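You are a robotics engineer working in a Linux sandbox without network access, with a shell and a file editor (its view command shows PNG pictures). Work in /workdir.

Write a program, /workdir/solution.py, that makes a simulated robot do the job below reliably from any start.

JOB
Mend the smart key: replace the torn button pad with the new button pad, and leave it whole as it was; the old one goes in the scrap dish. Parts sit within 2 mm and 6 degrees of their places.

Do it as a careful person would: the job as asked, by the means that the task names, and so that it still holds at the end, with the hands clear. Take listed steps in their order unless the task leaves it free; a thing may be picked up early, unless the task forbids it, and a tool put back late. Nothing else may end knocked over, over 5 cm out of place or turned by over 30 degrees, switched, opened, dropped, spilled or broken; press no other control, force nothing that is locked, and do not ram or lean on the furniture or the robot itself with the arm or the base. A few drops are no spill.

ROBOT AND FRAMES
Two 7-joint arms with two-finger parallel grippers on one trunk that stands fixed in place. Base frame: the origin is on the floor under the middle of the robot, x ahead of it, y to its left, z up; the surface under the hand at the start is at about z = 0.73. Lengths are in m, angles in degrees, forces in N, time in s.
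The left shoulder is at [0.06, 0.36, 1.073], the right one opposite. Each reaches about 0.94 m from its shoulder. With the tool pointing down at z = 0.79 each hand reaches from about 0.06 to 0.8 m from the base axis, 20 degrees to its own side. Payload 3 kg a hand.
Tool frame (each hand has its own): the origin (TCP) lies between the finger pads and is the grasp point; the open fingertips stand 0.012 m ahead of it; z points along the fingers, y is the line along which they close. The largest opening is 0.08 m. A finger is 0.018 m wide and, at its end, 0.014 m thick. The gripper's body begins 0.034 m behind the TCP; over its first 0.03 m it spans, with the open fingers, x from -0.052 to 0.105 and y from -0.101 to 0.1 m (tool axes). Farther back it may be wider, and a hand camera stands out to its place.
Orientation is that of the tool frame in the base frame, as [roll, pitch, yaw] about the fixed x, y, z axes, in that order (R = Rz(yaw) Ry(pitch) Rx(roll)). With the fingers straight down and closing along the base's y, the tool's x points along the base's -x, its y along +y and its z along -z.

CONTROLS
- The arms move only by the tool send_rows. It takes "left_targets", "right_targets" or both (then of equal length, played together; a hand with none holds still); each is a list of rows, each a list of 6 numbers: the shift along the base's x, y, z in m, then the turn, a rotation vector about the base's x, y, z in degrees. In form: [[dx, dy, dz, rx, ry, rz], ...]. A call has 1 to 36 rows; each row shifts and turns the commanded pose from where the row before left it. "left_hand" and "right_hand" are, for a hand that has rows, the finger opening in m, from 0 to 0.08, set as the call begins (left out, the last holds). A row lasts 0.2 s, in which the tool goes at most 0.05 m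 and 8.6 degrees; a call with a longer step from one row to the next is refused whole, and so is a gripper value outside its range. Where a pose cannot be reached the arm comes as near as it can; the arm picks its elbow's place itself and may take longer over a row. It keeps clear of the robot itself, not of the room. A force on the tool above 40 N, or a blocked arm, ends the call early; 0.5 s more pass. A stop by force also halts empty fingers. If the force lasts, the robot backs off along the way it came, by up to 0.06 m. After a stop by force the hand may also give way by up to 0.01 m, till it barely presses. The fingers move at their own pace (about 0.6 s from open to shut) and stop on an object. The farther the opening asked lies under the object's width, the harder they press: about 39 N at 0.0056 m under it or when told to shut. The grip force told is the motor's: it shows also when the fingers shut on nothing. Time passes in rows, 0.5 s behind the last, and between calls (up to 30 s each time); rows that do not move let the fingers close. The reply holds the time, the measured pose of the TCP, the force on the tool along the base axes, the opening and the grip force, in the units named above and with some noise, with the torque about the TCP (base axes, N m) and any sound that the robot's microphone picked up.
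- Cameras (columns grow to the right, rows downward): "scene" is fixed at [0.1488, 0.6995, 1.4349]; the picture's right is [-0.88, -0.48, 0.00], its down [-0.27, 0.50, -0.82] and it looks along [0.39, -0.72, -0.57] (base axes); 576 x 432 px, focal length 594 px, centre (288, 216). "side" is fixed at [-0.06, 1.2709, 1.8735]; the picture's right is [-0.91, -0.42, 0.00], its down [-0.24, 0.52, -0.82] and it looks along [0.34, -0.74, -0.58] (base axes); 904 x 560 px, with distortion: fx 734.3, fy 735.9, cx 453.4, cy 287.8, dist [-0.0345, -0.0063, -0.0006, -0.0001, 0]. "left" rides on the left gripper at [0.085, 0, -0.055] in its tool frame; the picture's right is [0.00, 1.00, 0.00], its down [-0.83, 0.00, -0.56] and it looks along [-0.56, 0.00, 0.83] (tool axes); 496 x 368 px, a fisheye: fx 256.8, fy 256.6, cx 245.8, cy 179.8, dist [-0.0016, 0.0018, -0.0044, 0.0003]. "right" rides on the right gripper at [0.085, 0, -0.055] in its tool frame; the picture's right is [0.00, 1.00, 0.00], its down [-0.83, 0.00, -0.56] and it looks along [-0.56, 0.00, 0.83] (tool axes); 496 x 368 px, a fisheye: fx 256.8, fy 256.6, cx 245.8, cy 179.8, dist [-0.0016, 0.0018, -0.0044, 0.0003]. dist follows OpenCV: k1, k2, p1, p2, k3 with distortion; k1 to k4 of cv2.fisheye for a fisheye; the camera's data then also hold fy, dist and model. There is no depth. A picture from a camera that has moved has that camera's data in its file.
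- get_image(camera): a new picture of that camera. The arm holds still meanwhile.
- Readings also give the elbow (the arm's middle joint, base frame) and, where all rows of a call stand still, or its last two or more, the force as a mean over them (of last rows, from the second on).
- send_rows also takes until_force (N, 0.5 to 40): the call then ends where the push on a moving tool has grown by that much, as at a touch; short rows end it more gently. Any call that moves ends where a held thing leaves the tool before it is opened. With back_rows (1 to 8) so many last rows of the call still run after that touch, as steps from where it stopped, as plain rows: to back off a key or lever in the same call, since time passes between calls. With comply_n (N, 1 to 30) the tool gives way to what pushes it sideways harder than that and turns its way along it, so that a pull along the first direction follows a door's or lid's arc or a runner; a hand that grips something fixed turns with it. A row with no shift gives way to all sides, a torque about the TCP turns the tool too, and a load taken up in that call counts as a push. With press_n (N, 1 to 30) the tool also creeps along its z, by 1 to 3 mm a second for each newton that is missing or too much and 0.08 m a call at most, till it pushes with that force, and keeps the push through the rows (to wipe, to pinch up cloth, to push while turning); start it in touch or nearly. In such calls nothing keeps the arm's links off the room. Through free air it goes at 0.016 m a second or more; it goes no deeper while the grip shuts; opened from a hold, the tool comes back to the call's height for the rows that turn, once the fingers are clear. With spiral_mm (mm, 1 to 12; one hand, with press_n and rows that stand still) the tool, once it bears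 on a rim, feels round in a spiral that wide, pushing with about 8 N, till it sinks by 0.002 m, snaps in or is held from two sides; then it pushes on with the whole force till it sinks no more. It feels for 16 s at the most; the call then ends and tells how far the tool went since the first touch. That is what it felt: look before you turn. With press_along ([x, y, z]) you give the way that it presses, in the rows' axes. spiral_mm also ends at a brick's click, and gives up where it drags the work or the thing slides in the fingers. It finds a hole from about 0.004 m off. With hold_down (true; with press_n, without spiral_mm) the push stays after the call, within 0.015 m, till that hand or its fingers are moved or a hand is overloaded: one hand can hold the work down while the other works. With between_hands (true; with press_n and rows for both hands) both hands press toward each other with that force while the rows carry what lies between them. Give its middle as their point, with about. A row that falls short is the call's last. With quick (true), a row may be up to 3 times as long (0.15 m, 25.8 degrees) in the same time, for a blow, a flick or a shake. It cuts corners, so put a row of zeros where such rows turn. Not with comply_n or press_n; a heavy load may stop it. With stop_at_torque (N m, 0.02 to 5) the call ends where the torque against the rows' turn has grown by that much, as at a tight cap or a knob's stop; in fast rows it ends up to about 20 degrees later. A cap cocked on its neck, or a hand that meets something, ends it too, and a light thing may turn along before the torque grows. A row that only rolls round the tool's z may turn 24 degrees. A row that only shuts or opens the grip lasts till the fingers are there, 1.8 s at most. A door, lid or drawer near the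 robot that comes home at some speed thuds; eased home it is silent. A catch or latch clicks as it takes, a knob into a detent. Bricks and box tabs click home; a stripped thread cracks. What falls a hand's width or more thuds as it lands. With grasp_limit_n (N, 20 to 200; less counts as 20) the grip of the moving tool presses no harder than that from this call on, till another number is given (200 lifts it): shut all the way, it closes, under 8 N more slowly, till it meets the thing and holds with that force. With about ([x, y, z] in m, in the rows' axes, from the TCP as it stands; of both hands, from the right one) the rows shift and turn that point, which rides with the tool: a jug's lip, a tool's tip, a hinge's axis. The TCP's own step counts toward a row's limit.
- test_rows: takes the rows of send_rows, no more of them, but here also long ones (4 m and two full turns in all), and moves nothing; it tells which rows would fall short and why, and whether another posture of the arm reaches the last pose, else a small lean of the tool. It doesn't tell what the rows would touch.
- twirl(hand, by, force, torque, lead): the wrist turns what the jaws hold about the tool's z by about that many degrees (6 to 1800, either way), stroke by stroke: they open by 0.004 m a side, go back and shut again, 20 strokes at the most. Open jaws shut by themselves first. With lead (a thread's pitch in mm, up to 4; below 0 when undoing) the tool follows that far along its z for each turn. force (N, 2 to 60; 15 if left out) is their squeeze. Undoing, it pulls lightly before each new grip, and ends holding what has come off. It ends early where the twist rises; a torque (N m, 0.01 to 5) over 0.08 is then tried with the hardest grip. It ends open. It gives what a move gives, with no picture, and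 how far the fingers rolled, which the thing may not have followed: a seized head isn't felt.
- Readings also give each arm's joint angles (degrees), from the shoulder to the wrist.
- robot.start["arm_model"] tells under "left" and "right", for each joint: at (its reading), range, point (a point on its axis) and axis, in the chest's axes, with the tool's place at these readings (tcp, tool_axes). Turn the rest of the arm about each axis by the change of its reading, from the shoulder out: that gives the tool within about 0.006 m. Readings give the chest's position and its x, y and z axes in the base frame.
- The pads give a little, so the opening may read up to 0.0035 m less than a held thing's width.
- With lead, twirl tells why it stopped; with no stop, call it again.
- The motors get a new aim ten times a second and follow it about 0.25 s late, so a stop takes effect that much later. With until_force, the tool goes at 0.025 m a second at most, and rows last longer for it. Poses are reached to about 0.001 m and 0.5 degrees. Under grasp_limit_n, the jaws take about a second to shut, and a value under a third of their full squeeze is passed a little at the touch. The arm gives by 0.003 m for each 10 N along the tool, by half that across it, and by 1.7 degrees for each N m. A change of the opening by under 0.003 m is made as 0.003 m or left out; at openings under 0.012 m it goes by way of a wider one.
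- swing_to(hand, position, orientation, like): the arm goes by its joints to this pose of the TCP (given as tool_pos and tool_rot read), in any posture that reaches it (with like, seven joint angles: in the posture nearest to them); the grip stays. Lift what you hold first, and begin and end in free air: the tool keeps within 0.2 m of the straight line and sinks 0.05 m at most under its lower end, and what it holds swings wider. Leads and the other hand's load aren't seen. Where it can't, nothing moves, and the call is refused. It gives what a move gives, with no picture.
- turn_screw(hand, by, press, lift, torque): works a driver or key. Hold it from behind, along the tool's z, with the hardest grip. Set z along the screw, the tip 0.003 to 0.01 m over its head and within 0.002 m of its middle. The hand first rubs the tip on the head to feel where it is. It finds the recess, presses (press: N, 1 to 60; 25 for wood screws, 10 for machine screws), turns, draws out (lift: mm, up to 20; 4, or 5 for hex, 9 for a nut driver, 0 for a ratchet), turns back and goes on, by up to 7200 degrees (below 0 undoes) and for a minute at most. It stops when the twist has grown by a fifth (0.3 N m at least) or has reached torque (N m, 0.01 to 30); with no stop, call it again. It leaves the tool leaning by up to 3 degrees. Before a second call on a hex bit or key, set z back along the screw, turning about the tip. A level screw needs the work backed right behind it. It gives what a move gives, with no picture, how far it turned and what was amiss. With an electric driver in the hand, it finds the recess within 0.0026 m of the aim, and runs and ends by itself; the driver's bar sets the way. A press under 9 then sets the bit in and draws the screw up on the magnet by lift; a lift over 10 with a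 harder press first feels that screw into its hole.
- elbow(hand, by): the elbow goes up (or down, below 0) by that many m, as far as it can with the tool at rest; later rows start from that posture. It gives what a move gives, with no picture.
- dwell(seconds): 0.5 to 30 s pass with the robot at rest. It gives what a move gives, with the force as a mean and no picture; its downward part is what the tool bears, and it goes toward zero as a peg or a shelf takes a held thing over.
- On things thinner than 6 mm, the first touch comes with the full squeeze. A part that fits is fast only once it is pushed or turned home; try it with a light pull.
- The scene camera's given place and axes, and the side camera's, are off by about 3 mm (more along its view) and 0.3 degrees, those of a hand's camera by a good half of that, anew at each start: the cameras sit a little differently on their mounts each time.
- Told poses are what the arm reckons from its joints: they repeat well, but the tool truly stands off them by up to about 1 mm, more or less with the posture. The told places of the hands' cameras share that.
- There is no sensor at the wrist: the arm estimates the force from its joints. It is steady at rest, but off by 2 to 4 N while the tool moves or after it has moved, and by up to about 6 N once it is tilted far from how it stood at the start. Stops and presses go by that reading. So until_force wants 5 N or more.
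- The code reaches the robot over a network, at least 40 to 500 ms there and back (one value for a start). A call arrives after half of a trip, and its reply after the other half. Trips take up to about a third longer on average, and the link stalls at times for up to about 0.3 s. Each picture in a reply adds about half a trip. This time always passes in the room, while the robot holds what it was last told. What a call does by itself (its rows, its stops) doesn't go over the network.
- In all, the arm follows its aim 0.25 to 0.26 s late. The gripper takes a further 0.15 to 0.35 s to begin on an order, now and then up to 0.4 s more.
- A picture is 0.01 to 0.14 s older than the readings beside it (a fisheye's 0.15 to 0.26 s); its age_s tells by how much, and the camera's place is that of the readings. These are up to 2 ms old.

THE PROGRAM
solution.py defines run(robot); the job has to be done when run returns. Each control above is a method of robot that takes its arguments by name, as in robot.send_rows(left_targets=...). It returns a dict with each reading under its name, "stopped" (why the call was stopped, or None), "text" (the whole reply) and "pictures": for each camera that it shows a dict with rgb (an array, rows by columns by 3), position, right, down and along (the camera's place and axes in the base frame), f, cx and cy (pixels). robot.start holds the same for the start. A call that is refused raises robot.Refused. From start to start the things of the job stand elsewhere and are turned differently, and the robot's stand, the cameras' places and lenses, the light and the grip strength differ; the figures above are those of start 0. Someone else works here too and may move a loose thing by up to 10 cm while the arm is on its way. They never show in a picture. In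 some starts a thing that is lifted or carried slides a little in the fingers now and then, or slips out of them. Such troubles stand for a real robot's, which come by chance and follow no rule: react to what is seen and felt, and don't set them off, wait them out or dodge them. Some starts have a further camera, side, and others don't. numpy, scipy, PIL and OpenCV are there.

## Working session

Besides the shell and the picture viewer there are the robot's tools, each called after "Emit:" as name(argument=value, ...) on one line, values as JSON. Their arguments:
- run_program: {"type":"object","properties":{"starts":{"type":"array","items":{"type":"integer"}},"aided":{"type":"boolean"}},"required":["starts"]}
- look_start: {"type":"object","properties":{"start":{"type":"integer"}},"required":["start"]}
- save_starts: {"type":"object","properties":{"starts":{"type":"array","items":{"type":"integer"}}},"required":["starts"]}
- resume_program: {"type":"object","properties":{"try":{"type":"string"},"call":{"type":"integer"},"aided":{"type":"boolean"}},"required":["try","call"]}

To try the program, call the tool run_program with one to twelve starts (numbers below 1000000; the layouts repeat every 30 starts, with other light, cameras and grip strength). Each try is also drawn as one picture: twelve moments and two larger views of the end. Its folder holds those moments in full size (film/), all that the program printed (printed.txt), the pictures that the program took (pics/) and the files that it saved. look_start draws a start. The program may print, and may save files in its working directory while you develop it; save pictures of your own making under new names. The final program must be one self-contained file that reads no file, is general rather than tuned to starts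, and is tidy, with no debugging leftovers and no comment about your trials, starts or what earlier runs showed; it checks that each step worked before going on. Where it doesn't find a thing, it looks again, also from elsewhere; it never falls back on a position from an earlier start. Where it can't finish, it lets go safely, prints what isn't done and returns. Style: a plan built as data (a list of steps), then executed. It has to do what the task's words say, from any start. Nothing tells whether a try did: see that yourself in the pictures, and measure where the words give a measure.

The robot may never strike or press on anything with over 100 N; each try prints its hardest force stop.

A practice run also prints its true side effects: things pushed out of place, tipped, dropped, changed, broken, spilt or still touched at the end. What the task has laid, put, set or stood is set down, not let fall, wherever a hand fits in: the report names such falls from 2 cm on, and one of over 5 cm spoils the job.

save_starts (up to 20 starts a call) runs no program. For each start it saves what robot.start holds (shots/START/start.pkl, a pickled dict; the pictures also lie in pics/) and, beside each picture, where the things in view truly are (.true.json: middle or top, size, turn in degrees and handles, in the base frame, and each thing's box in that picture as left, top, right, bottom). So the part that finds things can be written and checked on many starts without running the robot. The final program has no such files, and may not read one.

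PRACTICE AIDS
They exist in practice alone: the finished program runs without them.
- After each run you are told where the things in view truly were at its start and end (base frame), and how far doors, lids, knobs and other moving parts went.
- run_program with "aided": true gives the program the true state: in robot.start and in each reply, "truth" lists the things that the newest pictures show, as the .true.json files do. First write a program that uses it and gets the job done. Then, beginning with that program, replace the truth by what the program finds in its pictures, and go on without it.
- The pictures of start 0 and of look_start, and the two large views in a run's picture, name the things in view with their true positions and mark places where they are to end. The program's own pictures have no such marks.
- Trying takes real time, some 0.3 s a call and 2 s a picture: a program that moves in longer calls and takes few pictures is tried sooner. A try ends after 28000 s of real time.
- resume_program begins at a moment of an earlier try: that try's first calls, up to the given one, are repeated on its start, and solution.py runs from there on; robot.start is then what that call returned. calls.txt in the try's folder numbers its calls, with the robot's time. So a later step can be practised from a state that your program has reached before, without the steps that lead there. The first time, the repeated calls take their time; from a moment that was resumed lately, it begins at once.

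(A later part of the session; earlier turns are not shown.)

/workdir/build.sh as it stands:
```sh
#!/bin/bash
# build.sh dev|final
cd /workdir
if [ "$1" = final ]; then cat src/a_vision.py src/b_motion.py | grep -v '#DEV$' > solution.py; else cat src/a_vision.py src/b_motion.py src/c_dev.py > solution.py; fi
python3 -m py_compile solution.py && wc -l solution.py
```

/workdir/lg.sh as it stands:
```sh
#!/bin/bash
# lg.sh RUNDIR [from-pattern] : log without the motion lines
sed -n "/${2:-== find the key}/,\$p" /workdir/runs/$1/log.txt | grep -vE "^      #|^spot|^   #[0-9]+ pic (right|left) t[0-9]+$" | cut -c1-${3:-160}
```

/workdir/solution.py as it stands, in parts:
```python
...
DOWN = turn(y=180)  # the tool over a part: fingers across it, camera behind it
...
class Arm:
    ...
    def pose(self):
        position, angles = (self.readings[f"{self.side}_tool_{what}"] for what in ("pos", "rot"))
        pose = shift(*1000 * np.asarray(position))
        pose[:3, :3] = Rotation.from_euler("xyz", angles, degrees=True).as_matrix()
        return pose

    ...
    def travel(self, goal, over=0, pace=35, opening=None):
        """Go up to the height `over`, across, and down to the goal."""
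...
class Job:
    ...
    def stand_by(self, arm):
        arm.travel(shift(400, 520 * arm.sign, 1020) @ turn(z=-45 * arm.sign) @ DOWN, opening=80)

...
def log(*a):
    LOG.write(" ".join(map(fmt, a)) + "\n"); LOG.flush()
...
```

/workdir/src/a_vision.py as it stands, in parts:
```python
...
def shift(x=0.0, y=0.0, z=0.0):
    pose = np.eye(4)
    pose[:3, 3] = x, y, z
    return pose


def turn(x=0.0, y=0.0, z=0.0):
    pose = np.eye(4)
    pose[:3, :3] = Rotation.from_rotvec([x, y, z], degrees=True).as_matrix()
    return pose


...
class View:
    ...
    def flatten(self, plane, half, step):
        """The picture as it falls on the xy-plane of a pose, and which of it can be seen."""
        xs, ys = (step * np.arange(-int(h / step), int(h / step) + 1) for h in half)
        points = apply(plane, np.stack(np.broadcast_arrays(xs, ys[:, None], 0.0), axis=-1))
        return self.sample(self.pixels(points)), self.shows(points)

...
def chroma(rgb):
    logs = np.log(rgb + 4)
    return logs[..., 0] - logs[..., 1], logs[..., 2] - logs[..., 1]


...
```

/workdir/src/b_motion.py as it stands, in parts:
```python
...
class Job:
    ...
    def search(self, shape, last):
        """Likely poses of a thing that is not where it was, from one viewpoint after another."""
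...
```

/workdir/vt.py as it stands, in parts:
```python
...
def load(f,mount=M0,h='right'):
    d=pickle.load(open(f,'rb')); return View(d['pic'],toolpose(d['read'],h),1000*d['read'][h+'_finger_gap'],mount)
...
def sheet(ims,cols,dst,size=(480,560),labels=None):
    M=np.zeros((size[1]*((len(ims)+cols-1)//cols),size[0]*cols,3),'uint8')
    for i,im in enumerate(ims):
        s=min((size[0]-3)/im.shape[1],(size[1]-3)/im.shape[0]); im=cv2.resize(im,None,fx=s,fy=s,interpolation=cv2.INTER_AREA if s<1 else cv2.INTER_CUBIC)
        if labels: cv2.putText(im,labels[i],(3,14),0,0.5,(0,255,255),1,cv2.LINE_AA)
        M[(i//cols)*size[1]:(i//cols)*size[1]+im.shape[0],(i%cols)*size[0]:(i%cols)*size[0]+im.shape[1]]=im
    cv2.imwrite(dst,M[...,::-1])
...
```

```bash
cd /workdir && sed -n '/^joints/,/^== lay the cover/p' runs/070_start63/log.txt | cut -c1-200 | head -70; echo; for s in 50 62 67 69 71 83 84 87 90; do echo "-- $s"; grep '^pull' runs/070_start$s/log.txt | tail -3; done
```

```text
joints [36.20 26.20 -14.00 138.70 93.00 40.00 -153.30] [9.40 46.20 36.10 123.40 3.00 -0.90 -60.70]
      #40 l n4 [465.1, 146.2, 764.2] F [-0.10 1.20 1.70] g 25.1/24 stopped in row 4 (left hand): the force on the tool passed its limit at 40 N (the readings are from after the stop); the commanded po
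!! stopped in row 4 (left hand): the force on the tool passed its limit at 40 N (the readings are from after the stop); the commanded pose is now the measured one
      #41 l n5 [465.6, 146.2, 764.2] F [-0.30 1.00 1.60] g 36.1/0  
      #42 l n6 [465.2, 174.9, 817.7] F [-0.60 1.10 0.20] g 36.1/0  
      #43 l n4 [464.6, 222.2, 906.6] F [0.20 0.30 1.90] g 36.1/0  
      #44 l n5 [464.8, 221.5, 1020.1] F [-0.90 -0.60 0.80] g 36.1/0  
      #45 l n10 [400.0, 520.3, 1020.6] F [1.40 -0.10 1.50] g 79.8/0  
      #46 r n5 [464.8, 104.0, 774.9] F [0.40 -1.10 -1.60] g 57.0/0  
      #47 r n3 [465.1, 104.1, 794.4] F [0.50 -1.30 -0.30] g 57.0/0  
      #48 r n8 [464.1, 103.7, 1019.8] F [1.70 0.00 -2.10] g 57.0/0  
      #49 r n15 [400.3, -40.4, 1020.0] F [1.20 0.30 -0.30] g 80.0/0  
   #50 pic right t97
spot [331.2, 246.5, 731.2, 89.8, 0.0, 0.0]
      #51 r n14 [465.1, 140.9, 1020.0] F [-0.60 -0.30 -0.10] g 60.0/0  
      #52 r n8 [464.7, 139.8, 796.5] F [0.80 -0.10 1.10] g 60.0/0  
      #53 r n1 [464.8, 139.8, 796.8] F [0.80 -0.10 1.20] g 60.0/0  
   #54 pic right t105
seated key [465.1, 89.4, 770.2, 89.5, 0.0, -0.1]@0.96 [-0.72, -0.32, 0.01, 0.02, -0.1, -0.35]
      #55 r n5 [465.4, 139.9, 914.8] F [-0.20 0.00 -0.10] g 60.0/0  
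      #56 r n6 [464.9, 103.0, 914.9] F [0.50 0.10 0.90] g 52.0/0  
      #57 swing_to time: 112.2 | left_tool_pos: [0.4003, 0.52, 1.0204] | left_tool_rot: [179.9, -0.2, 134.9] | left_ft_force: [-1.2, -0.8, 1.0] | left_torque: [0.1, -0.2, 0.2] | left_finger_gap: 0.079
posture right [-1.00 26.90 48.50 128.00 9.90 13.10 -58.10]
      #58 r n4 [464.6, 103.4, 810.2] F [2.30 -0.90 1.50] g 52.0/0  
      #59 r n4 [465.4, 103.7, 775.3] F [0.90 0.20 -0.30] g 52.0/0  
      #60 r n2 [465.4, 103.6, 774.3] F [1.70 1.20 -0.80] g 52.0/0  
      #61 r n2 [465.4, 103.3, 775.4] F [1.00 0.80 -0.80] g 52.0/0  
      #62 l n10 [465.5, 221.2, 1020.0] F [0.70 -1.30 0.20] g 36.3/0  
      #63 l n5 [466.7, 220.3, 907.3] F [0.00 1.00 2.50] g 36.3/0  
      #64 swing_to time: 124.6 | left_tool_pos: [0.4667, 0.2204, 0.9074] | left_tool_rot: [-179.9, 38.1, 89.3] | left_ft_force: [0.0, 0.9, 2.5] | left_torque: [0.07, -0.06, 0.08] | left_finger_gap: 0.
posture left [32.90 -1.30 -23.50 149.70 60.90 43.60 -131.60]
      #65 l n14 [465.7, 153.7, 773.7] F [0.00 0.30 3.50] g 36.3/0  
      #66 l n6 [464.9, 147.7, 764.2] F [-0.80 -0.20 2.40] g 36.3/0  
      #67 l n2 [465.8, 146.6, 764.3] F [-0.40 0.30 2.30] g 36.3/0  
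      #68 l n8 [465.9, 146.7, 764.3] F [-0.70 0.00 1.50] g 25.1/24  
joints [34.90 26.30 -13.00 138.50 92.40 40.30 -153.40] [9.60 46.00 36.00 123.50 3.40 -1.10 -60.40]
      #69 l n4 [465.9, 145.9, 764.1] F [-6.30 23.00 15.40] g 25.3/24  
      #70 r n8 [465.3, 103.6, 775.7] F [1.40 1.20 0.00] g 41.6/24  pop
pull 0.00 [0.3, 0.1, -0.1] [-6.0, 22.6, 15.2] False
      #71 r n4 [465.3, 103.7, 775.8] F [3.90 3.70 -2.90] g 41.6/24  snap
pull 0.10 [2.8, 2.6, -3.0] [-6.4, 22.6, 15.5] True
      #72 r n4 [465.4, 103.8, 775.8] F [-0.30 -1.20 -10.20] g 41.6/24  
pull 0.10 [-1.4, -2.3, -10.3] [-6.1, 22.6, 15.4] True
      #73 r n4 [465.4, 103.9, 776.2] F [3.40 1.40 -13.80] g 41.6/24  
pull 0.50 [2.3, 0.3, -13.9] [-7.1, 22.9, 16.3] True
      #74 r n4 [465.5, 103.9, 776.7] F [0.50 1.30 -16.50] g 41.6/24  
pull 1.00 [-0.6, 0.2, -16.6] [-6.6, 22.2, 15.9] True
      #75 r n4 [466.2, 103.3, 783.5] F [1.20 1.10 -0.70] g 41.6/24  pop
pull 7.80 [0.1, 0.0, -0.8] [-6.1, 22.2, 16.1] False
      #76 l n4 [465.8, 145.6, 764.5] F [0.70 9.00 4.70] g 25.1/24  
      #77 l n4 [465.7, 145.6, 764.5] F [0.30 5.40 1.50] g 25.1/24  
      #78 l n4 [465.0, 145.7, 764.4] F [0.50 2.20 1.40] g 25.1/24  
      #79 r n3 [466.1, 103.3, 788.0] F [0.60 0.80 -1.20] g 41.6/24  
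      #80 l n5 [464.6, 144.8, 764.3] F [-0.20 -0.10 1.40] g 36.1/0  
      #81 l n6 [465.4, 175.2, 818.2] F [-0.60 -0.40 0.10] g 36.1/0  
      #82 l n4 [466.8, 221.0, 906.8] F [-1.40 0.80 2.30] g 36.1/0  
      #83 l n5 [466.3, 220.9, 1019.8] F [0.10 0.00 2.80] g 36.1/0  
      #84 l n10 [400.2, 519.1, 1020.1] F [0.60 -0.60 1.10] g 80.0/0  
== lay the cover on the mat

-- 50
pull 0.10 [0.9, -1.4, -14.7] [-5.0, 22.1, 12.5] True
pull 1.20 [-1.5, -1.4, -17.9] [-4.9, 20.4, 13.4] True
pull 9.60 [0.9, 0.5, 0.3] [-3.6, 20.0, 12.6] False
-- 62
pull -0.20 [0.5, -1.5, -9.1] [-7.6, 19.2, 11.3] True
pull -0.10 [3.5, 2.3, -12.2] [-7.9, 19.2, 11.7] True
pull 7.80 [-1.7, 1.4, -1.0] [-8.6, 19.2, 12.3] False
-- 67
pull 0.00 [-2.7, -1.3, -13.3] [-7.7, 17.3, 9.8] True
pull 0.60 [0.4, -0.9, -20.2] [-8.3, 17.1, 10.9] True
pull 7.90 [-0.8, 0.2, -0.1] [-6.7, 16.4, 9.2] False
-- 69
pull 0.00 [0.4, -1.7, -1.6] [-4.6, 9.0, 5.5] True
pull 3.00 [-1.1, 0.9, 0.5] [-3.8, 8.2, 5.0] False
pull 4.70 [-1.8, 1.2, -0.5] [-3.6, 8.3, 5.1] False
-- 71
pull 0.30 [-2.4, -2.2, -12.4] [-7.9, 24.3, 8.5] True
pull 0.70 [-1.5, -2.1, -17.6] [-8.6, 24.2, 9.5] True
pull 8.00 [-0.6, -0.4, -0.7] [-7.2, 22.8, 9.4] False
-- 83
pull 0.20 [-1.3, 0.6, -13.7] [-6.7, 19.7, 10.5] True
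pull 1.20 [1.0, -0.8, -18.5] [-7.6, 19.1, 10.4] True
pull 7.90 [-0.1, -0.5, -0.2] [-6.5, 18.4, 10.0] False
-- 84
pull 0.50 [-2.5, -3.5, -12.9] [-9.3, 22.4, 12.3] True
pull 0.70 [-2.4, -0.2, -17.1] [-9.5, 22.1, 12.5] True
pull 8.30 [-0.1, -0.4, 0.8] [-8.6, 21.7, 12.0] False
-- 87
pull 0.20 [1.6, -0.5, -10.8] [-5.4, 19.5, 14.3] True
pull 0.30 [1.9, 1.8, -15.4] [-5.4, 19.4, 14.6] True
pull 7.60 [-1.1, -1.1, -0.2] [-4.8, 20.2, 14.0] False
-- 90
pull 2.80 [0.0, 0.0, -1.8] [0.2, 20.8, 12.8] False
pull 3.80 [-0.2, 0.0, -1.9] [0.2, 20.8, 12.9] False
pull 6.40 [-0.1, 0.3, -1.7] [0.3, 20.9, 12.9] False
```

```bash
cd /workdir && sed -n '/^== seat the board/,/^== seat the cover/p' runs/070_start67/log.txt | cut -c1-200 | head -60; ./lg.sh 070_start84 '== put the torn' 220 | head -150
```

```text
== seat the board and the carrier
      #184 r n6 [550.5, 246.8, 797.0] F [1.30 1.10 0.40] g 60.3/0  
      #185 r n2 [549.7, 246.4, 786.0] F [-0.10 0.80 0.00] g 60.3/0  
      #186 r n1 [549.9, 246.5, 786.4] F [0.00 0.90 0.50] g 60.3/0  
   #187 pic right t318
close carrier [550.1, 196.5, 735.9, 89.9, 0.2, -0.1]@0.99
under 0.50 -0.01 0
      #188 r n8 [549.4, 246.6, 1021.5] F [0.80 0.10 -0.70] g 60.3/0  
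      #189 r n14 [400.8, -39.6, 1020.9] F [-0.20 1.20 1.00] g 80.0/0  
   #190 pic right t325
      #191 r n5 [490.1, 40.2, 1021.3] F [-0.20 0.10 1.00] g 80.0/0  
   #192 pic right t327
      #193 r n6 [400.0, 150.4, 1020.5] F [1.10 0.70 1.00] g 80.0/0  
   #194 pic right t330
      #195 r n12 [399.6, -200.3, 1020.8] F [2.40 0.80 -0.40] g 80.0/0  
   #196 pic right t334
      #197 r n7 [559.5, -100.5, 1021.3] F [0.60 1.10 0.10] g 80.0/0  
   #198 pic right t337
      #199 r n9 [300.3, 0.3, 1021.1] F [0.70 0.10 0.30] g 80.0/0  
   #200 pic right t340
!! there is no room on the mat for the stack
      #201 r n5 [300.3, 0.4, 1021.1] F [0.70 0.00 0.30] g 80.0/0  
      #202 r n14 [550.0, 245.6, 1020.9] F [-0.10 0.20 -0.90] g 60.0/0  
      #203 r n8 [549.6, 246.5, 787.8] F [0.80 1.50 1.00] g 60.0/0  
      #204 r n1 [550.6, 246.7, 786.9] F [0.90 1.40 0.70] g 60.0/0  
   #205 pic right t350
close carrier [550.1, 196.5, 736.3, 90.0, 0.2, -0.0]@0.99
under 0.51 -0.01 0
      #206 r n8 [550.4, 246.6, 1020.0] F [1.00 0.60 0.30] g 60.0/0  
      #207 r n14 [399.4, -39.0, 1019.6] F [0.30 2.20 0.80] g 80.0/0  
   #208 pic right t357
      #209 r n5 [490.6, 40.1, 1020.1] F [-0.10 -0.60 0.10] g 80.0/0  
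   #210 pic right t359
      #211 r n6 [399.3, 150.0, 1020.3] F [0.10 0.50 0.10] g 80.0/0  
   #212 pic right t362
spot [462.4, 289.5, 731.5, 90.2, 0.0, 0.0]
      #213 r n14 [551.3, 246.4, 1021.1] F [0.10 -0.40 -0.80] g 60.0/0  
      #214 r n8 [548.9, 246.0, 786.8] F [1.80 -0.30 0.10] g 60.0/0  
      #215 r n1 [548.9, 246.4, 786.4] F [1.70 0.20 0.00] g 60.0/0  
   #216 pic right t369
close carrier [549.9, 196.6, 736.1, 89.9, 0.2, -0.0]@0.99
      #217 r n2 [549.0, 246.2, 794.7] F [-1.00 -0.80 -0.70] g 60.0/0  
      #218 r n3 [550.2, 196.5, 795.4] F [-0.90 0.90 -0.90] g 40.0/0  
      #219 r n9 [550.1, 196.6, 751.4] F [0.90 -0.20 0.90] g 40.0/0  
      #220 r n2 [549.9, 196.6, 751.4] F [0.60 0.30 0.20] g 40.0/0  
      #221 r n10 [549.9, 196.3, 744.7] F [-0.80 -3.00 4.20] g 39.8/0  
bite stack [0.34, -0.04, 3.89] 1.50
      #222 r n8 [550.1, 196.5, 744.6] F [0.90 -1.30 2.80] g 34.3/23  
      #223 r n9 [550.2, 196.1, 779.2] F [0.00 -1.00 -1.60] g 34.3/24  
      #224 r n2 [550.6, 196.5, 781.9] F [-0.30 -1.40 -2.00] g 34.3/23  
      #225 r n7 [614.4, 154.3, 781.7] F [-0.70 0.40 -0.50] g 34.3/23  
      #226 r n9 [614.6, 40.6, 781.9] F [-0.40 1.40 -0.30] g 34.3/23  
      #227 r n2 [615.8, 39.8, 781.9] F [0.40 1.00 -0.20] g 34.3/23  
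   #228 pic right t392 circuit board[616, 40, 772, -90, 1] cell carrier[616, 40, 774, -90, 1] large coin cell[616, 26, 776, -90, 1]
hold carrier firm [0.19, -0.04, 0.13, -0.04, -0.52, -0.05] 0.90 loose [0.11, -0.02, 0.23, -0.25, -0.55, -0.06] 0.91
      #229 r n4 [614.6, 39.7, 775.9] F [2.10 1.00 0.60] g 34.3/23  
      #230 r n2 [615.5, 39.8, 776.0] F [1.30 0.80 -0.10] g 34.3/23  
      #231 r n2 [615.6, 39.7, 775.8] F [0.50 1.00 -0.90] g 34.3/23  
      #232 r n2 [615.2, 39.7, 775.6] F [0.60 0.10 -0.50] g 34.3/23  
      #233 r n7 [615.4, 39.6, 771.0] F [0.10 -0.50 1.90] g 34.3/23 TOUCH 
== put the torn pad in the scrap dish
close torn pad [564.3, -110.7, 759.2, 90.0, 0.2, 0.4]@0.99
in dish [-41.2, 86.1, 9.3, 24.6, 0.5, 0.3]
close torn pad [564.4, -110.6, 759.2, 89.9, 0.1, 0.3]@0.99
bite torn pad [0.59, 0.26, 3.75] 2.00
!! stopped in row 9 (right hand): the held thing left the tool; the commanded pose is now the measured one
   #140 pic right t251 torn pad[563, -7, 735, -89, 0]
close torn pad [562.8, -6.7, 738.7, 90.8, 0.1, -0.0]@0.98
close torn pad [563.1, -6.7, 738.8, 90.8, 0.2, 0.2]@0.98
in dish [53.6, 129.7, -13.3, 25.3, 0.0, 0.3]
close torn pad [562.9, -7.0, 739.0, 90.8, -0.1, 0.3]@0.98
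bite torn pad [0.63, 0.29, 3.67] 2.00
!! stopped in row 7 (right hand): the held thing left the tool; the commanded pose is now the measured one
close torn pad [562.2, -6.7, 738.8, 90.9, -0.0, 0.2]@0.98
in dish [53.2, 130.3, -14.2, 25.4, -0.4, 0.4]
close torn pad [562.3, -6.6, 738.8, 90.8, 0.1, 0.3]@0.98
bite torn pad [0.34, -0.59, 4.03] 2.00
   #195 pic right t355 torn pad[659, -110, 768, 156, 1]
dish [659.9, -109.5, 751.2, 65.4, 0.4, -0.0]@0.75
hold torn pad firm [-0.36, -0.02, -0.0, -0.03, 0.01, 0.28] 0.96 loose [-0.16, -0.01, -0.16, -0.21, -0.1, 0.31] 0.96
set down torn pad [659.1, -109.0, 740.8, -24.6, 0.1, -0.3] [658.7, -109.3, 742.5, -24.6, 0.0, 0.0]
   #206 pic right t372 torn pad[659, -109, 737, 155, 0]
close torn pad [659.5, -109.4, 740.8, -24.6, -0.2, 0.4]@0.99
in dish [0.2, -0.8, -11.2, -90.1, -0.2, -0.0]
== see that the shell is empty
shell empty shell [564.5, -110.5, 762.2, 90.0, -0.0, -0.0]@0.93
== seat the new pad
close new pad [503.3, -145.4, 750.4, 92.2, -0.1, 0.7]@0.98
bite new pad [0.66, -0.88, 3.0] 2.00
   #232 pic right t421 new pad[565, -111, 764, -90, 1]
hold new pad firm [-0.45, -0.03, 0.07, -0.03, -0.22, 0.05] 0.97 loose [-0.16, 0.04, 0.56, -0.08, -2.88, 0.29] 0.70
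insert new pad [0.89, -0.72, -0.05, -0.23, 0.37, 0.23]
   #244 pic right t438 new pad[565, -110, 755, -90, 0]
shell shell [565.1, -109.5, 762.1, 90.5, 0.0, 0.0]@0.83
seated new pad [564.7, -109.6, 758.9, 90.3, 0.0, 0.3]@0.94 [-0.16, 0.42, -0.22, 0.03, 0.33, -0.18]
== seat the board and the carrier
close carrier [494.6, 42.4, 736.2, 90.2, -0.0, 0.1]@0.99
under 0.49 -0.07 0
close carrier [494.5, 42.3, 736.2, 90.2, -0.1, 0.2]@0.99
bite stack [0.44, 0.11, 4.08] 1.50
   #266 pic right t479 circuit board[565, -99, 763, -90, 3] cell carrier[565, -109, 772, -89, 4] large coin cell[565, -123, 774, -89, 4]
hold carrier firm [3.63, -0.25, -0.03, -0.01, -0.05, 0.58] 0.51 loose [0.09, 0.05, -1.16, -0.06, -4.35, -0.05] 0.88
insert stack [-0.28, 0.25, 2.67, 0.06, -0.11, 0.26]
   #274 pic right t490 cell carrier[564, -109, 768, -89, 6] large coin cell[564, -124, 769, -89, 6]
hold carrier firm [8.27, -0.04, 0.04, -0.02, -0.29, -0.04] 0.49 loose [-0.27, -0.05, 1.04, -0.02, -5.84, 0.01] 0.88
!! the stack does not go into its seat
set down carrier [565.8, 44.1, 737.3, 90.6, -0.2, 0.1] [565.7, 44.6, 735.8, 90.5, 0.0, 0.0]
   #288 pic right t514 cell carrier[565, 44, 734, -90, 0] large coin cell[565, 30, 737, -90, 0]
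close carrier [565.6, 44.1, 734.6, 90.1, -0.2, 0.0]@0.98
under 0.38 0.31 0
shell shell [565.0, -109.2, 762.0, 90.4, -0.0, 0.0]@0.67
seated board [564.9, -97.4, 762.4, 90.2, 0.5, -1.6]@0.76 [12.05, 0.09, 1.99, 0.53, -1.63, -0.29]
shell shell [565.0, -109.3, 762.0, 90.4, -0.0, 0.0]@0.60
seated board [564.9, -97.5, 762.3, 90.3, 0.2, -1.3]@0.76 [12.0, 0.12, 1.91, 0.16, -1.31, -0.2]
shell shell [564.9, -109.1, 762.0, 90.4, -0.0, 0.0]@0.60
seated board [564.7, -97.3, 762.6, 90.3, 0.2, -2.1]@0.86 [12.13, 0.29, 2.19, 0.24, -2.12, -0.24]
close board [564.7, -97.5, 762.9, 90.3, 0.4, -2.1]@0.91
bite board [0.42, 0.47, 2.7] 0.70
!! stopped in row 6 (right hand): the held thing left the tool; the commanded pose is now the measured one
   #321 pic right t565 circuit board[509, 39, 735, -96, 0]
close carrier [565.7, 44.1, 734.4, 90.2, -0.1, -0.1]@0.99
under 0.37 0.31 0
shell shell [564.7, -109.4, 762.1, 90.2, 0.0, 0.0]@0.88
seated board [0.0, 0.0, 0.0, 0.0, 0.0, 0.0]@0.00 [111.61, 564.26, -760.43, -0.0, -0.0, -90.22]
shell shell [565.0, -109.4, 762.1, 90.2, -0.0, 0.0]@0.84
seated board [0.0, 0.0, 0.0, 0.0, 0.0, 0.0]@0.00 [111.09, 564.69, -760.43, -0.0, -0.0, -90.17]
shell shell [564.7, -109.0, 762.0, 90.2, 0.0, 0.0]@0.89
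seated board [0.0, 0.0, 0.0, 0.0, 0.0, 0.0]@0.00 [111.16, 564.25, -760.43, -0.0, -0.0, -90.22]
close board [509.5, 39.0, 733.9, 83.4, 0.9, 0.6]@0.89
close board [509.1, 39.2, 733.9, 83.4, 0.9, 0.7]@0.90
bite board [0.26, -0.18, 1.87] 0.70
!! stopped in row 6 (right hand): the held thing left the tool; the commanded pose is now the measured one
   #359 pic right t624 circuit board[528, -39, 739, -123, 17]
close carrier [565.8, 44.3, 734.5, 90.1, -0.2, -0.1]@0.98
under 0.37 0.31 36
shell shell [564.8, -110.0, 762.1, 90.2, 0.0, -0.0]@0.80
seated board [0.0, 0.0, 0.0, 0.0, 0.0, 0.0]@0.00 [111.75, 564.43, -760.43, -0.0, -0.0, -90.18]
shell shell [564.7, -109.8, 762.1, 90.2, 0.0, 0.0]@0.71
seated board [0.0, 0.0, 0.0, 0.0, 0.0, 0.0]@0.00 [111.75, 564.43, -760.43, -0.0, -0.0, -90.18]
shell shell [564.9, -110.1, 762.0, 90.1, -0.0, 0.0]@0.78
seated board [0.0, 0.0, 0.0, 0.0, 0.0, 0.0]@0.00 [111.75, 564.43, -760.43, -0.0, -0.0, -90.18]
close board [0.0, 0.0, 0.0, 0.0, 0.0, 0.0]@0.00
stance [0.0, 0.0, 0.0, 0.0, 0.0, 0.0]@0.00
search board [528.7, -38.9, 736.0, 57.6, -4.5, -2.3]@0.84
close board [528.7, -38.8, 737.3, 57.3, -12.3, -2.7]@0.63
stance [528.7, -38.8, 737.3, 57.3, -12.3, -2.7]@0.63
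leaning [528.5, -38.8, 737.9, 57.0, -18.8, -1.6]@0.90
bite board [-0.52, -2.63, -15.07] 1.85
bite board [0.19, 0.14, -2.82] 1.85
bite board [0.71, -1.63, -10.63] 1.85
bite board [0.69, -0.3, 4.38] 0.70
set down board [494.7, 50.7, 738.4, 90.3, -4.1, -0.2] [494.3, 49.8, 734.7, 90.2, -3.9, -0.0]
   #418 pic right t739 circuit board[494, 51, 735, -90, 0]
close board [494.6, 50.9, 733.9, 90.0, 0.2, 0.6]@0.90
bite board [0.19, 0.0, 2.02] 0.70
   #437 pic right t774 circuit board[565, -110, 772, -90, 1]
hold board firm [-0.13, -0.06, 0.07, 0.02, -0.21, -0.17] 0.76 loose [0.41, -0.08, 0.18, -0.16, -1.94, -0.1] 0.86
insert board [0.73, -0.3, -0.04, 0.0, -0.18, -0.14]
   #446 pic right t787 circuit board[565, -110, 761, -90, 0]
shell shell [565.4, -109.4, 762.1, 90.0, 0.0, 0.0]@0.87
seated board [564.9, -109.6, 760.9, 90.2, 0.2, -2.4]@0.84 [-0.17, 0.41, 0.51, 0.24, -2.43, 0.2]
shell shell [565.2, -109.3, 762.0, 90.0, 0.0, 0.0]@0.83
seated board [564.8, -109.4, 760.5, 90.0, 0.1, 0.3]@0.92 [-0.07, 0.36, 0.08, 0.08, 0.34, -0.08]
close carrier [565.3, 43.4, 734.5, 90.4, -0.2, 0.2]@0.97
bite carrier [-0.21, -0.1, 1.49] 0.90
   #469 pic right t827 cell carrier[565, -109, 771, -90, 3] large coin cell[565, -123, 773, -90, 3]
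hold carrier firm [0.69, -0.05, 0.07, 0.0, -1.09, -0.2] 0.72 loose [0.1, 0.03, -0.32, -0.1, -2.89, -0.29] 0.88
insert carrier [-0.21, -0.78, -0.15, 0.03, -0.21, -0.45]
   #477 pic right t839 cell carrier[566, -110, 763, -90, 0] large coin cell[566, -124, 765, -90, 0]
shell shell [565.8, -109.3, 762.2, 89.8, 0.0, 0.0]@0.86
seated carrier [566.1, -109.6, 762.9, 89.5, -0.6, 0.3]@0.99 [-0.29, -0.3, 0.17, -0.6, 0.28, -0.33]
close carrier [566.0, -109.7, 763.0, 89.6, -0.7, 0.2]@0.99
under 0.45 -0.09 4
== seat the cover
close cover [416.5, 42.3, 747.6, 89.3, 0.3, -0.2]@0.87
bite cover [0.02, -0.54, 12.86] 6.00
   #499 pic right t882 cover[566, -109, 777, -90, 1]
hold cover firm [0.34, -0.06, 0.17, -0.05, 0.04, -0.04] 0.82 loose [0.11, -0.05, 0.4, -0.18, 0.22, 0.0] 0.86
insert cover [0.53, 0.04, 0.8, 0.31, -0.14, -0.12]
   #508 pic right t896 cover[566, -109, 764, -90, 0]
seated cover [565.7, -109.3, 771.8, 89.8, -0.1, -0.1]@0.99 [-0.02, 0.15, 0.93, -0.08, -0.11, -0.0]
== press the cover home
press 0.97 [-1.8, -2.9, 4.9] False
press 0.87 [-0.9, -2.3, 6.3] False
press 0.07 [-3.2, -2.1, 10.2] True
close key [564.7, -109.8, 770.7, 89.8, -0.0, -0.0]@0.98
== take the hand away
```

```bash
cd /workdir && cat vt.py | head -30; grep -h "^spot" runs/070_start67/log.txt; ls runs/070_start67 | head -50; ls runs/070_start67/pics | head -50
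```

```text
import sys,pickle,time,numpy as np,cv2,importlib.util
from scipy.spatial.transform import Rotation
exec(open('/workdir/src/a_vision.py').read())
np.set_printoptions(precision=2,suppress=True,linewidth=170)
def toolpose(r,h):
    T=shift(*1000*np.array(r[h+'_tool_pos'])); T[:3,:3]=Rotation.from_euler('xyz',r[h+'_tool_rot'],degrees=True).as_matrix(); return T
M0=shift(85.61,-0.3,-57.06)@turn(0.01,0.04,-0.1)@turn(y=-34.27)@turn(z=90)
def load(f,mount=M0,h='right'):
    d=pickle.load(open(f,'rb')); return View(d['pic'],toolpose(d['read'],h),1000*d['read'][h+'_finger_gap'],mount)
def draw(view,items,sc=3,box=None,gamma=0.7,on_hand=False):
    im=cv2.resize((255*(view.rgb/255)**gamma).astype('uint8'),None,fx=sc,fy=sc,interpolation=cv2.INTER_CUBIC)
    allp=[]
    for edges,pose in items:
        P,F,A,t=view.find_edges(edges,pose,1.5,on_hand)
        if not len(P): continue
        at=view.pixels(apply(pose,P)); m=np.abs(((at-F)*A).sum(1)); allp.append(at)
        for a,tt,mm in zip(at,t,m):
            cv2.circle(im,tuple(np.round(((a+.5)*sc-.5)*8).astype(int)),10,(0,255,0) if tt>.5 and mm<.8 else (255,255,0) if tt>.2 and mm<.8 else (255,0,0),-1,cv2.LINE_AA,3)
    if box is None and allp:
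        a=np.vstack(allp); box=np.r_[np.maximum(a.min(0)-18,0),a.max(0)+18].astype(int)
    return im if box is None else im[box[1]*sc:box[3]*sc,box[0]*sc:box[2]*sc]
def sheet(ims,cols,dst,size=(480,560),labels=None):
    M=np.zeros((size[1]*((len(ims)+cols-1)//cols),size[0]*cols,3),'uint8')
    for i,im in enumerate(ims):
        s=min((size[0]-3)/im.shape[1],(size[1]-3)/im.shape[0]); im=cv2.resize(im,None,fx=s,fy=s,interpolation=cv2.INTER_AREA if s<1 else cv2.INTER_CUBIC)
        if labels: cv2.putText(im,labels[i],(3,14),0,0.5,(0,255,255),1,cv2.LINE_AA)
        M[(i//cols)*size[1]:(i//cols)*size[1]+im.shape[0],(i%cols)*size[0]:(i%cols)*size[0]+im.shape[1]]=im
    cv2.imwrite(dst,M[...,::-1])
def show(P): return np.r_[P[:3,3],heading(P),as_six(inv(level(P))@P)[3:5]]
import re
spot [471.0, 198.3, 731.5, 90.1, 0.0, 0.0]
spot [550.8, 196.3, 731.5, 90.1, 0.0, 0.0]
spot [620.8, 184.4, 731.5, 90.1, 0.0, 0.0]
spot [622.0, 186.0, 731.5, 89.7, 0.0, 0.0]
spot [462.4, 289.5, 731.5, 90.2, 0.0, 0.0]
spot [555.3, 199.5, 731.5, 90.5, 0.0, 0.0]
calls.txt
film
film.png
log.txt
p001.pkl
p006.pkl
p008.pkl
p012.pkl
p015.pkl
p018.pkl
p022.pkl
p066.pkl
p070.pkl
p073.pkl
p076.pkl
p080.pkl
p099.pkl
p104.pkl
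p108.pkl
p112.pkl
p116.pkl
p119.pkl
p123.pkl
p136.pkl
p137.pkl
p147.pkl
p151.pkl
p154.pkl
p158.pkl
p171.pkl
p183.pkl
p187.pkl
p190.pkl
p192.pkl
p194.pkl
p196.pkl
p198.pkl
p200.pkl
p205.pkl
p208.pkl
p210.pkl
p212.pkl
p216.pkl
p228.pkl
p239.pkl
p242.pkl
p245.pkl
p249.pkl
p263.pkl
p275.pkl
000_left.json
000_left.png
000_right.json
000_right.png
000_scene.json
000_scene.png
000_side.json
000_side.png
001_right.json
001_right.png
007_right.json
007_right.png
010_right.json
010_right.png
015_right.json
015_right.png
019_right.json
019_right.png
023_right.json
023_right.png
028_right.json
028_right.png
085_right.json
085_right.png
089_right.json
089_right.png
093_right.json
093_right.png
097_right.json
097_right.png
102_right.json
102_right.png
124_right.json
124_right.png
130_right.json
130_right.png
134_right.json
134_right.png
139_right.json
139_right.png
143_right.json
143_right.png
147_right.json
147_right.png
151_right.json
151_right.png
166_right.json
166_right.png
167_right.json
167_right.png
```

```bash
cd /workdir && cat > t17.py <<'P'
exec(open('/workdir/vt.py').read())
MAT_HUE=0.31
step,half=2,150
mat=shift(615,40,731.5)@turn(z=90)
ims=[]
for n in (190,192,194,212):
    v=load(f'runs/070_start67/p{n}.pkl')
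    flat,shown=v.flatten(mat,(step*half,step*half),step)
    red, blue = (shade - np.median(shade[half - 40:half + 40, half - 40:half + 40]) for shade in chroma(cv2.GaussianBlur(flat, (0, 0), 1.5)))
    bare = cv2.medianBlur(np.uint8(shown & (blue > 0) & (np.abs(blue - red - MAT_HUE) < 0.12)), 5)
    im=flat.copy()*(0.4+0.6*shown[...,None])
    im=im.clip(0,255).astype('uint8')
    im2=im.copy(); im2[bare>0]=(0,200,0)
    cv2.circle(im2,(int((-360-40)/2+150),int(-(60-615)/2+150)),390,(255,0,0),1)
    ims+= [im,im2]
sheet(ims,4,'v/room.png',size=(380,380))
P
python3 t17.py
```

```text
(no output)
```

View /workdir/v/room.png

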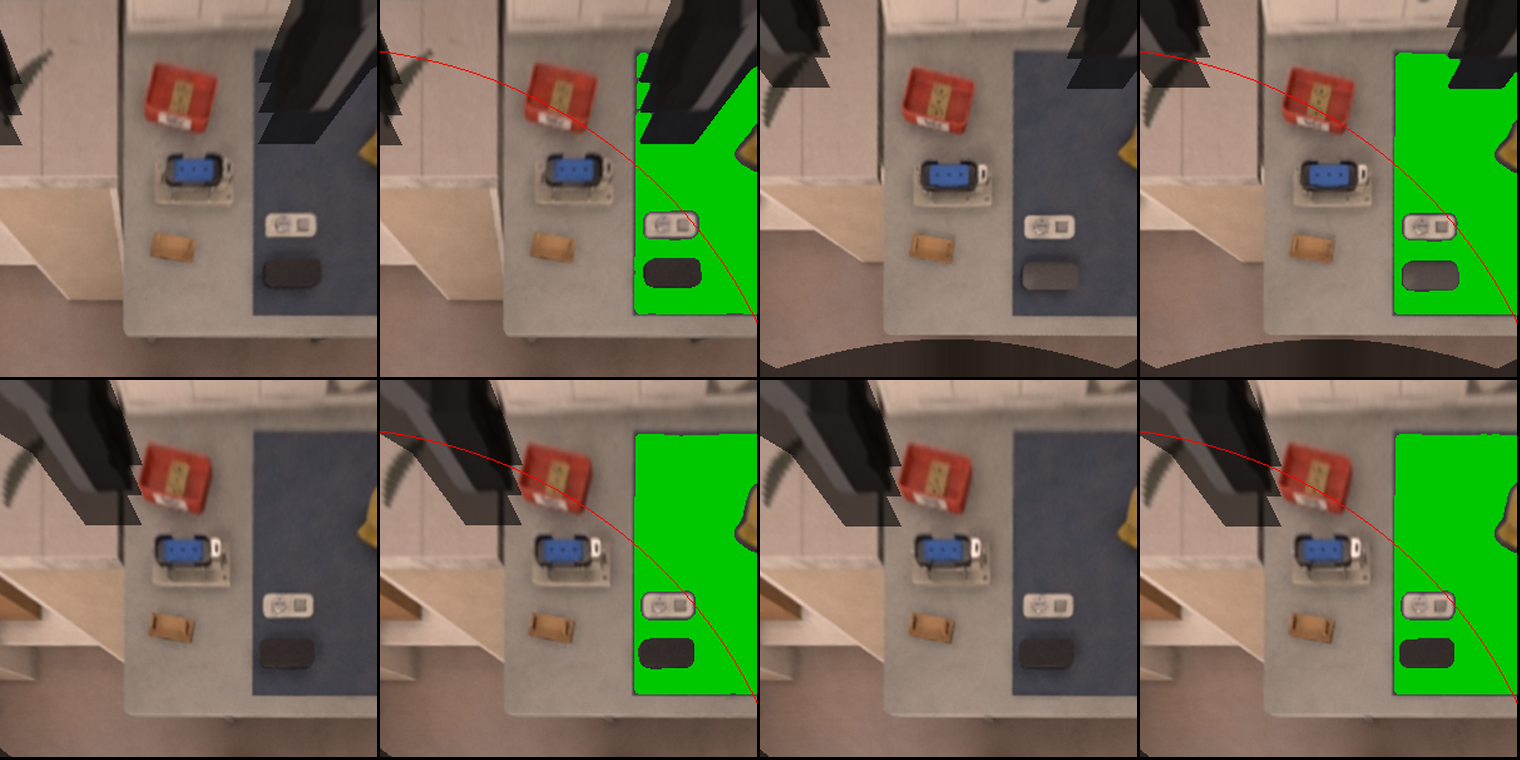

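```bash
cd /workdir && cat > src/x_reach.py <<'P'

def reach_exp(self):
    arm = self.work
    self.stand_by(self.aide)
    arm.travel(shift(500, 100, 900) @ turn(z=90) @ DOWN)
    for z in (745, 790, 830):
        for ang in (30, 45, 60):
            out = []
            for d in (780, 795, 810, 825, 840, 855):
                p = np.r_[arm.shoulder + d * np.array([np.cos(np.radians(ang)), np.sin(np.radians(ang))]), z]
                r = arm.robot.robot.test_rows(right_targets=[list((p - arm.pose[:3, 3]) / 1000) + [0, 0, 0]])
                out.append(r["text"][:150])
                log(z, ang, d, r["text"][:230].replace("\n", " | "))
PLAN = [("exp", reach_exp)]
P
./build.sh dev && cat src/x_reach.py >> solution.py
```

```text
1217 solution.py
```

Emit:
run_program(starts=[67], aided=true)

```text
start 67: the program ran to its end; ended at 27 s after 58 calls; force stops 0; side effects: none; picture: runs/071_start67/film.png
truly, at the start (base frame, m): new button pad middle [0.516, 0.013, 0.747], turned -80.0 degrees; smart key cover middle [0.615, 0.04, 0.763], turned -90.0 degrees; scrap top [0.74, 0.022, 0.734], turned -76.0 degrees; smart key shell middle [0.615, 0.047, 0.757], turned -90.0 degrees; pad rest middle [0.516, 0.013, 0.738], turned -80.0 degrees; polishing cloth middle [0.657, 0.403, 0.755], its own corners [[0.614, 0.378, 0.748], [0.668, 0.305, 0.733], [0.71, 0.402, 0.733], [0.594, 0.516, 0.733]], 22% lying open
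truly, at the end (base frame, m): new button pad middle [0.516, 0.013, 0.747], turned -80.0 degrees; smart key cover middle [0.615, 0.04, 0.763], turned -90.0 degrees; scrap top [0.74, 0.022, 0.734], turned -76.0 degrees; pad rest middle [0.516, 0.013, 0.738], turned -80.0 degrees; smart key shell middle [0.615, 0.047, 0.757], turned -90.0 degrees; scrap dish middle [0.74, 0.022, 0.74], turned -76.0 degrees; care kit case middle [0.6, 0.695, 0.744], turned -90.0 degrees; polishing cloth middle [0.657, 0.403, 0.755], its own corners [[0.614, 0.378, 0.748], [0.668, 0.305, 0.733], [0.71, 0.402, 0.733], [0.594, 0.516, 0.733]], 22% lying open
The key is mended.
```

```bash
cd /workdir && grep -v "^   " runs/071_start67/log.txt | cut -c1-150
```

```text
== exp
745 30 780 every row is in reach
745 30 795 every row is in reach
745 30 810 right hand would fall short: row 1 (row 1: the arm is stretched; short by 0.017 m and 0.0 degrees; no clear posture reaches the last pose f
745 30 825 right hand would fall short: row 1 (row 1: the arm is stretched; short by 0.036 m and 0.0 degrees; no clear posture reaches the last pose f
745 30 840 right hand would fall short: row 1 (row 1: the arm is stretched; short by 0.056 m and 0.0 degrees; no clear posture reaches the last pose f
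745 30 855 right hand would fall short: row 1 (row 1: the arm is stretched; short by 0.074 m and 0.0 degrees; no clear posture reaches the last pose f
745 45 780 every row is in reach
745 45 795 every row is in reach
745 45 810 right hand would fall short: row 1 (row 1: the arm is stretched; short by 0.015 m and 0.0 degrees; no clear posture reaches the last pose f
745 45 825 right hand would fall short: row 1 (row 1: the arm is stretched; short by 0.032 m and 0.0 degrees; no clear posture reaches the last pose f
745 45 840 right hand would fall short: row 1 (row 1: the arm is stretched; short by 0.048 m and 0.0 degrees; no clear posture reaches the last pose f
745 45 855 right hand would fall short: row 1 (row 1: the arm is stretched; short by 0.064 m and 0.0 degrees; no clear posture reaches the last pose f
745 60 780 every row is in reach
745 60 795 every row is in reach
745 60 810 right hand would fall short: row 1 (row 1: the arm is stretched; short by 0.017 m and 0.0 degrees; no clear posture reaches the last pose f
745 60 825 right hand would fall short: row 1 (row 1: the arm is stretched; short by 0.035 m and 0.0 degrees; no clear posture reaches the last pose f
745 60 840 right hand would fall short: row 1 (row 1: the arm is stretched; short by 0.054 m and 0.0 degrees; no clear posture reaches the last pose f
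745 60 855 right hand would fall short: row 1 (row 1: the arm is stretched; short by 0.072 m and 0.0 degrees; no clear posture reaches the last pose f
790 30 780 every row is in reach
790 30 795 every row is in reach
790 30 810 right hand would fall short: row 1 (row 1: the arm is stretched; short by 0.009 m and 0.0 degrees; no clear posture reaches the last pose f
790 30 825 right hand would fall short: row 1 (row 1: the arm is stretched; short by 0.029 m and 0.0 degrees; no clear posture reaches the last pose f
790 30 840 right hand would fall short: row 1 (row 1: the arm is stretched; short by 0.048 m and 0.0 degrees; no clear posture reaches the last pose f
790 30 855 right hand would fall short: row 1 (row 1: the arm is stretched; short by 0.065 m and 0.0 degrees; no clear posture reaches the last pose f
790 45 780 every row is in reach
790 45 795 every row is in reach
790 45 810 right hand would fall short: row 1 (row 1: the arm is stretched; short by 0.007 m and 0.0 degrees; no clear posture reaches the last pose f
790 45 825 right hand would fall short: row 1 (row 1: the arm is stretched; short by 0.023 m and 0.0 degrees; no clear posture reaches the last pose f
790 45 840 right hand would fall short: row 1 (row 1: the arm is stretched; short by 0.04 m and 0.0 degrees; no clear posture reaches the last pose fr
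790 45 855 right hand would fall short: row 1 (row 1: the arm is stretched; short by 0.056 m and 0.0 degrees; no clear posture reaches the last pose f
790 60 780 every row is in reach
790 60 795 every row is in reach
790 60 810 right hand would fall short: row 1 (row 1: the arm is stretched; short by 0.009 m and 0.0 degrees; no clear posture reaches the last pose f
790 60 825 right hand would fall short: row 1 (row 1: the arm is stretched; short by 0.027 m and 0.0 degrees; no clear posture reaches the last pose f
790 60 840 right hand would fall short: row 1 (row 1: the arm is stretched; short by 0.046 m and 0.0 degrees; no clear posture reaches the last pose f
790 60 855 right hand would fall short: row 1 (row 1: the arm is stretched; short by 0.063 m and 0.0 degrees; no clear posture reaches the last pose f
830 30 780 every row is in reach
830 30 795 every row is in reach
830 30 810 right hand would fall short: row 1 (row 1: the arm is stretched; short by 0.005 m and 0.0 degrees; no clear posture reaches the last pose f
830 30 825 right hand would fall short: row 1 (row 1: the arm is stretched; short by 0.024 m and 0.0 degrees; no clear posture reaches the last pose f
830 30 840 right hand would fall short: row 1 (row 1: the arm is stretched; short by 0.043 m and 0.0 degrees; no clear posture reaches the last pose f
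830 30 855 right hand would fall short: row 1 (row 1: the arm is stretched; short by 0.061 m and 0.0 degrees; no clear posture reaches the last pose f
830 45 780 every row is in reach
830 45 795 every row is in reach
830 45 810 right hand would fall short: row 1 (row 1: the arm is stretched; short by 0.004 m and 0.0 degrees; no clear posture reaches the last pose f
830 45 825 right hand would fall short: row 1 (row 1: the arm is stretched; short by 0.019 m and 0.0 degrees; no clear posture reaches the last pose f
830 45 840 right hand would fall short: row 1 (row 1: the arm is stretched; short by 0.035 m and 0.0 degrees; no clear posture reaches the last pose f
830 45 855 right hand would fall short: row 1 (row 1: the arm is stretched; short by 0.05 m and 0.0 degrees; no clear posture reaches the last pose fr
830 60 780 every row is in reach
830 60 795 every row is in reach
830 60 810 every row is in reach
830 60 825 right hand would fall short: row 1 (row 1: the arm is stretched; short by 0.023 m and 0.0 degrees; no clear posture reaches the last pose f
830 60 840 right hand would fall short: row 1 (row 1: the arm is stretched; short by 0.041 m and 0.0 degrees; no clear posture reaches the last pose f
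830 60 855 right hand would fall short: row 1 (row 1: the arm is stretched; short by 0.059 m and 0.0 degrees; no clear posture reaches the last pose f
```

```bash
cd /workdir && python3 - <<'P'
import glob,re,numpy as np,collections
L=collections.defaultdict(set); S=collections.defaultdict(list)
for f in sorted(glob.glob('runs/0[3-7]*/log.txt')):
    s=int(f.split('start')[1].split('/')[0]); t=open(f).read()
    m=re.search(r'^close key \[([-\d.]+), ([-\d.]+), [\d.]+, ([-\d.]+)',t,re.M)
    if m:
        k=(round(float(m[1])/5)*5,round(float(m[2])/5)*5); L[k].add(s%30)
        for q in re.finditer(r'^spot \[([-\d.]+), ([-\d.]+)',t,re.M): S[k].append(np.hypot(float(q[1])-60,float(q[2])+360))
    if 'no room' in t: print('no room',f,t.count('no room'))
for k in sorted(L): print(k,sorted(L[k]),round(max(S[k] or [0])))
print(sorted(set(range(30))-set().union(*L.values())))
P
```

```text
no room runs/063_start84/log.txt 1
no room runs/070_start67/log.txt 1
(465, -60) [10, 14, 22] 621
(465, -10) [0, 1, 4, 17] 677
(465, 40) [5, 27] 714
(465, 90) [3] 734
(515, -110) [9] 608
(515, -60) [12] 645
(515, -10) [21, 23] 682
(515, 40) [20, 25, 29] 718
(515, 90) [8] 755
(565, -110) [24] 706
(565, -60) [6, 15, 18] 682
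(565, -10) [11, 26] 720
(565, 40) [16, 28] 752
(615, -60) [13] 695
(615, -10) [2, 19] 758
(615, 40) [7] 794
[]
```

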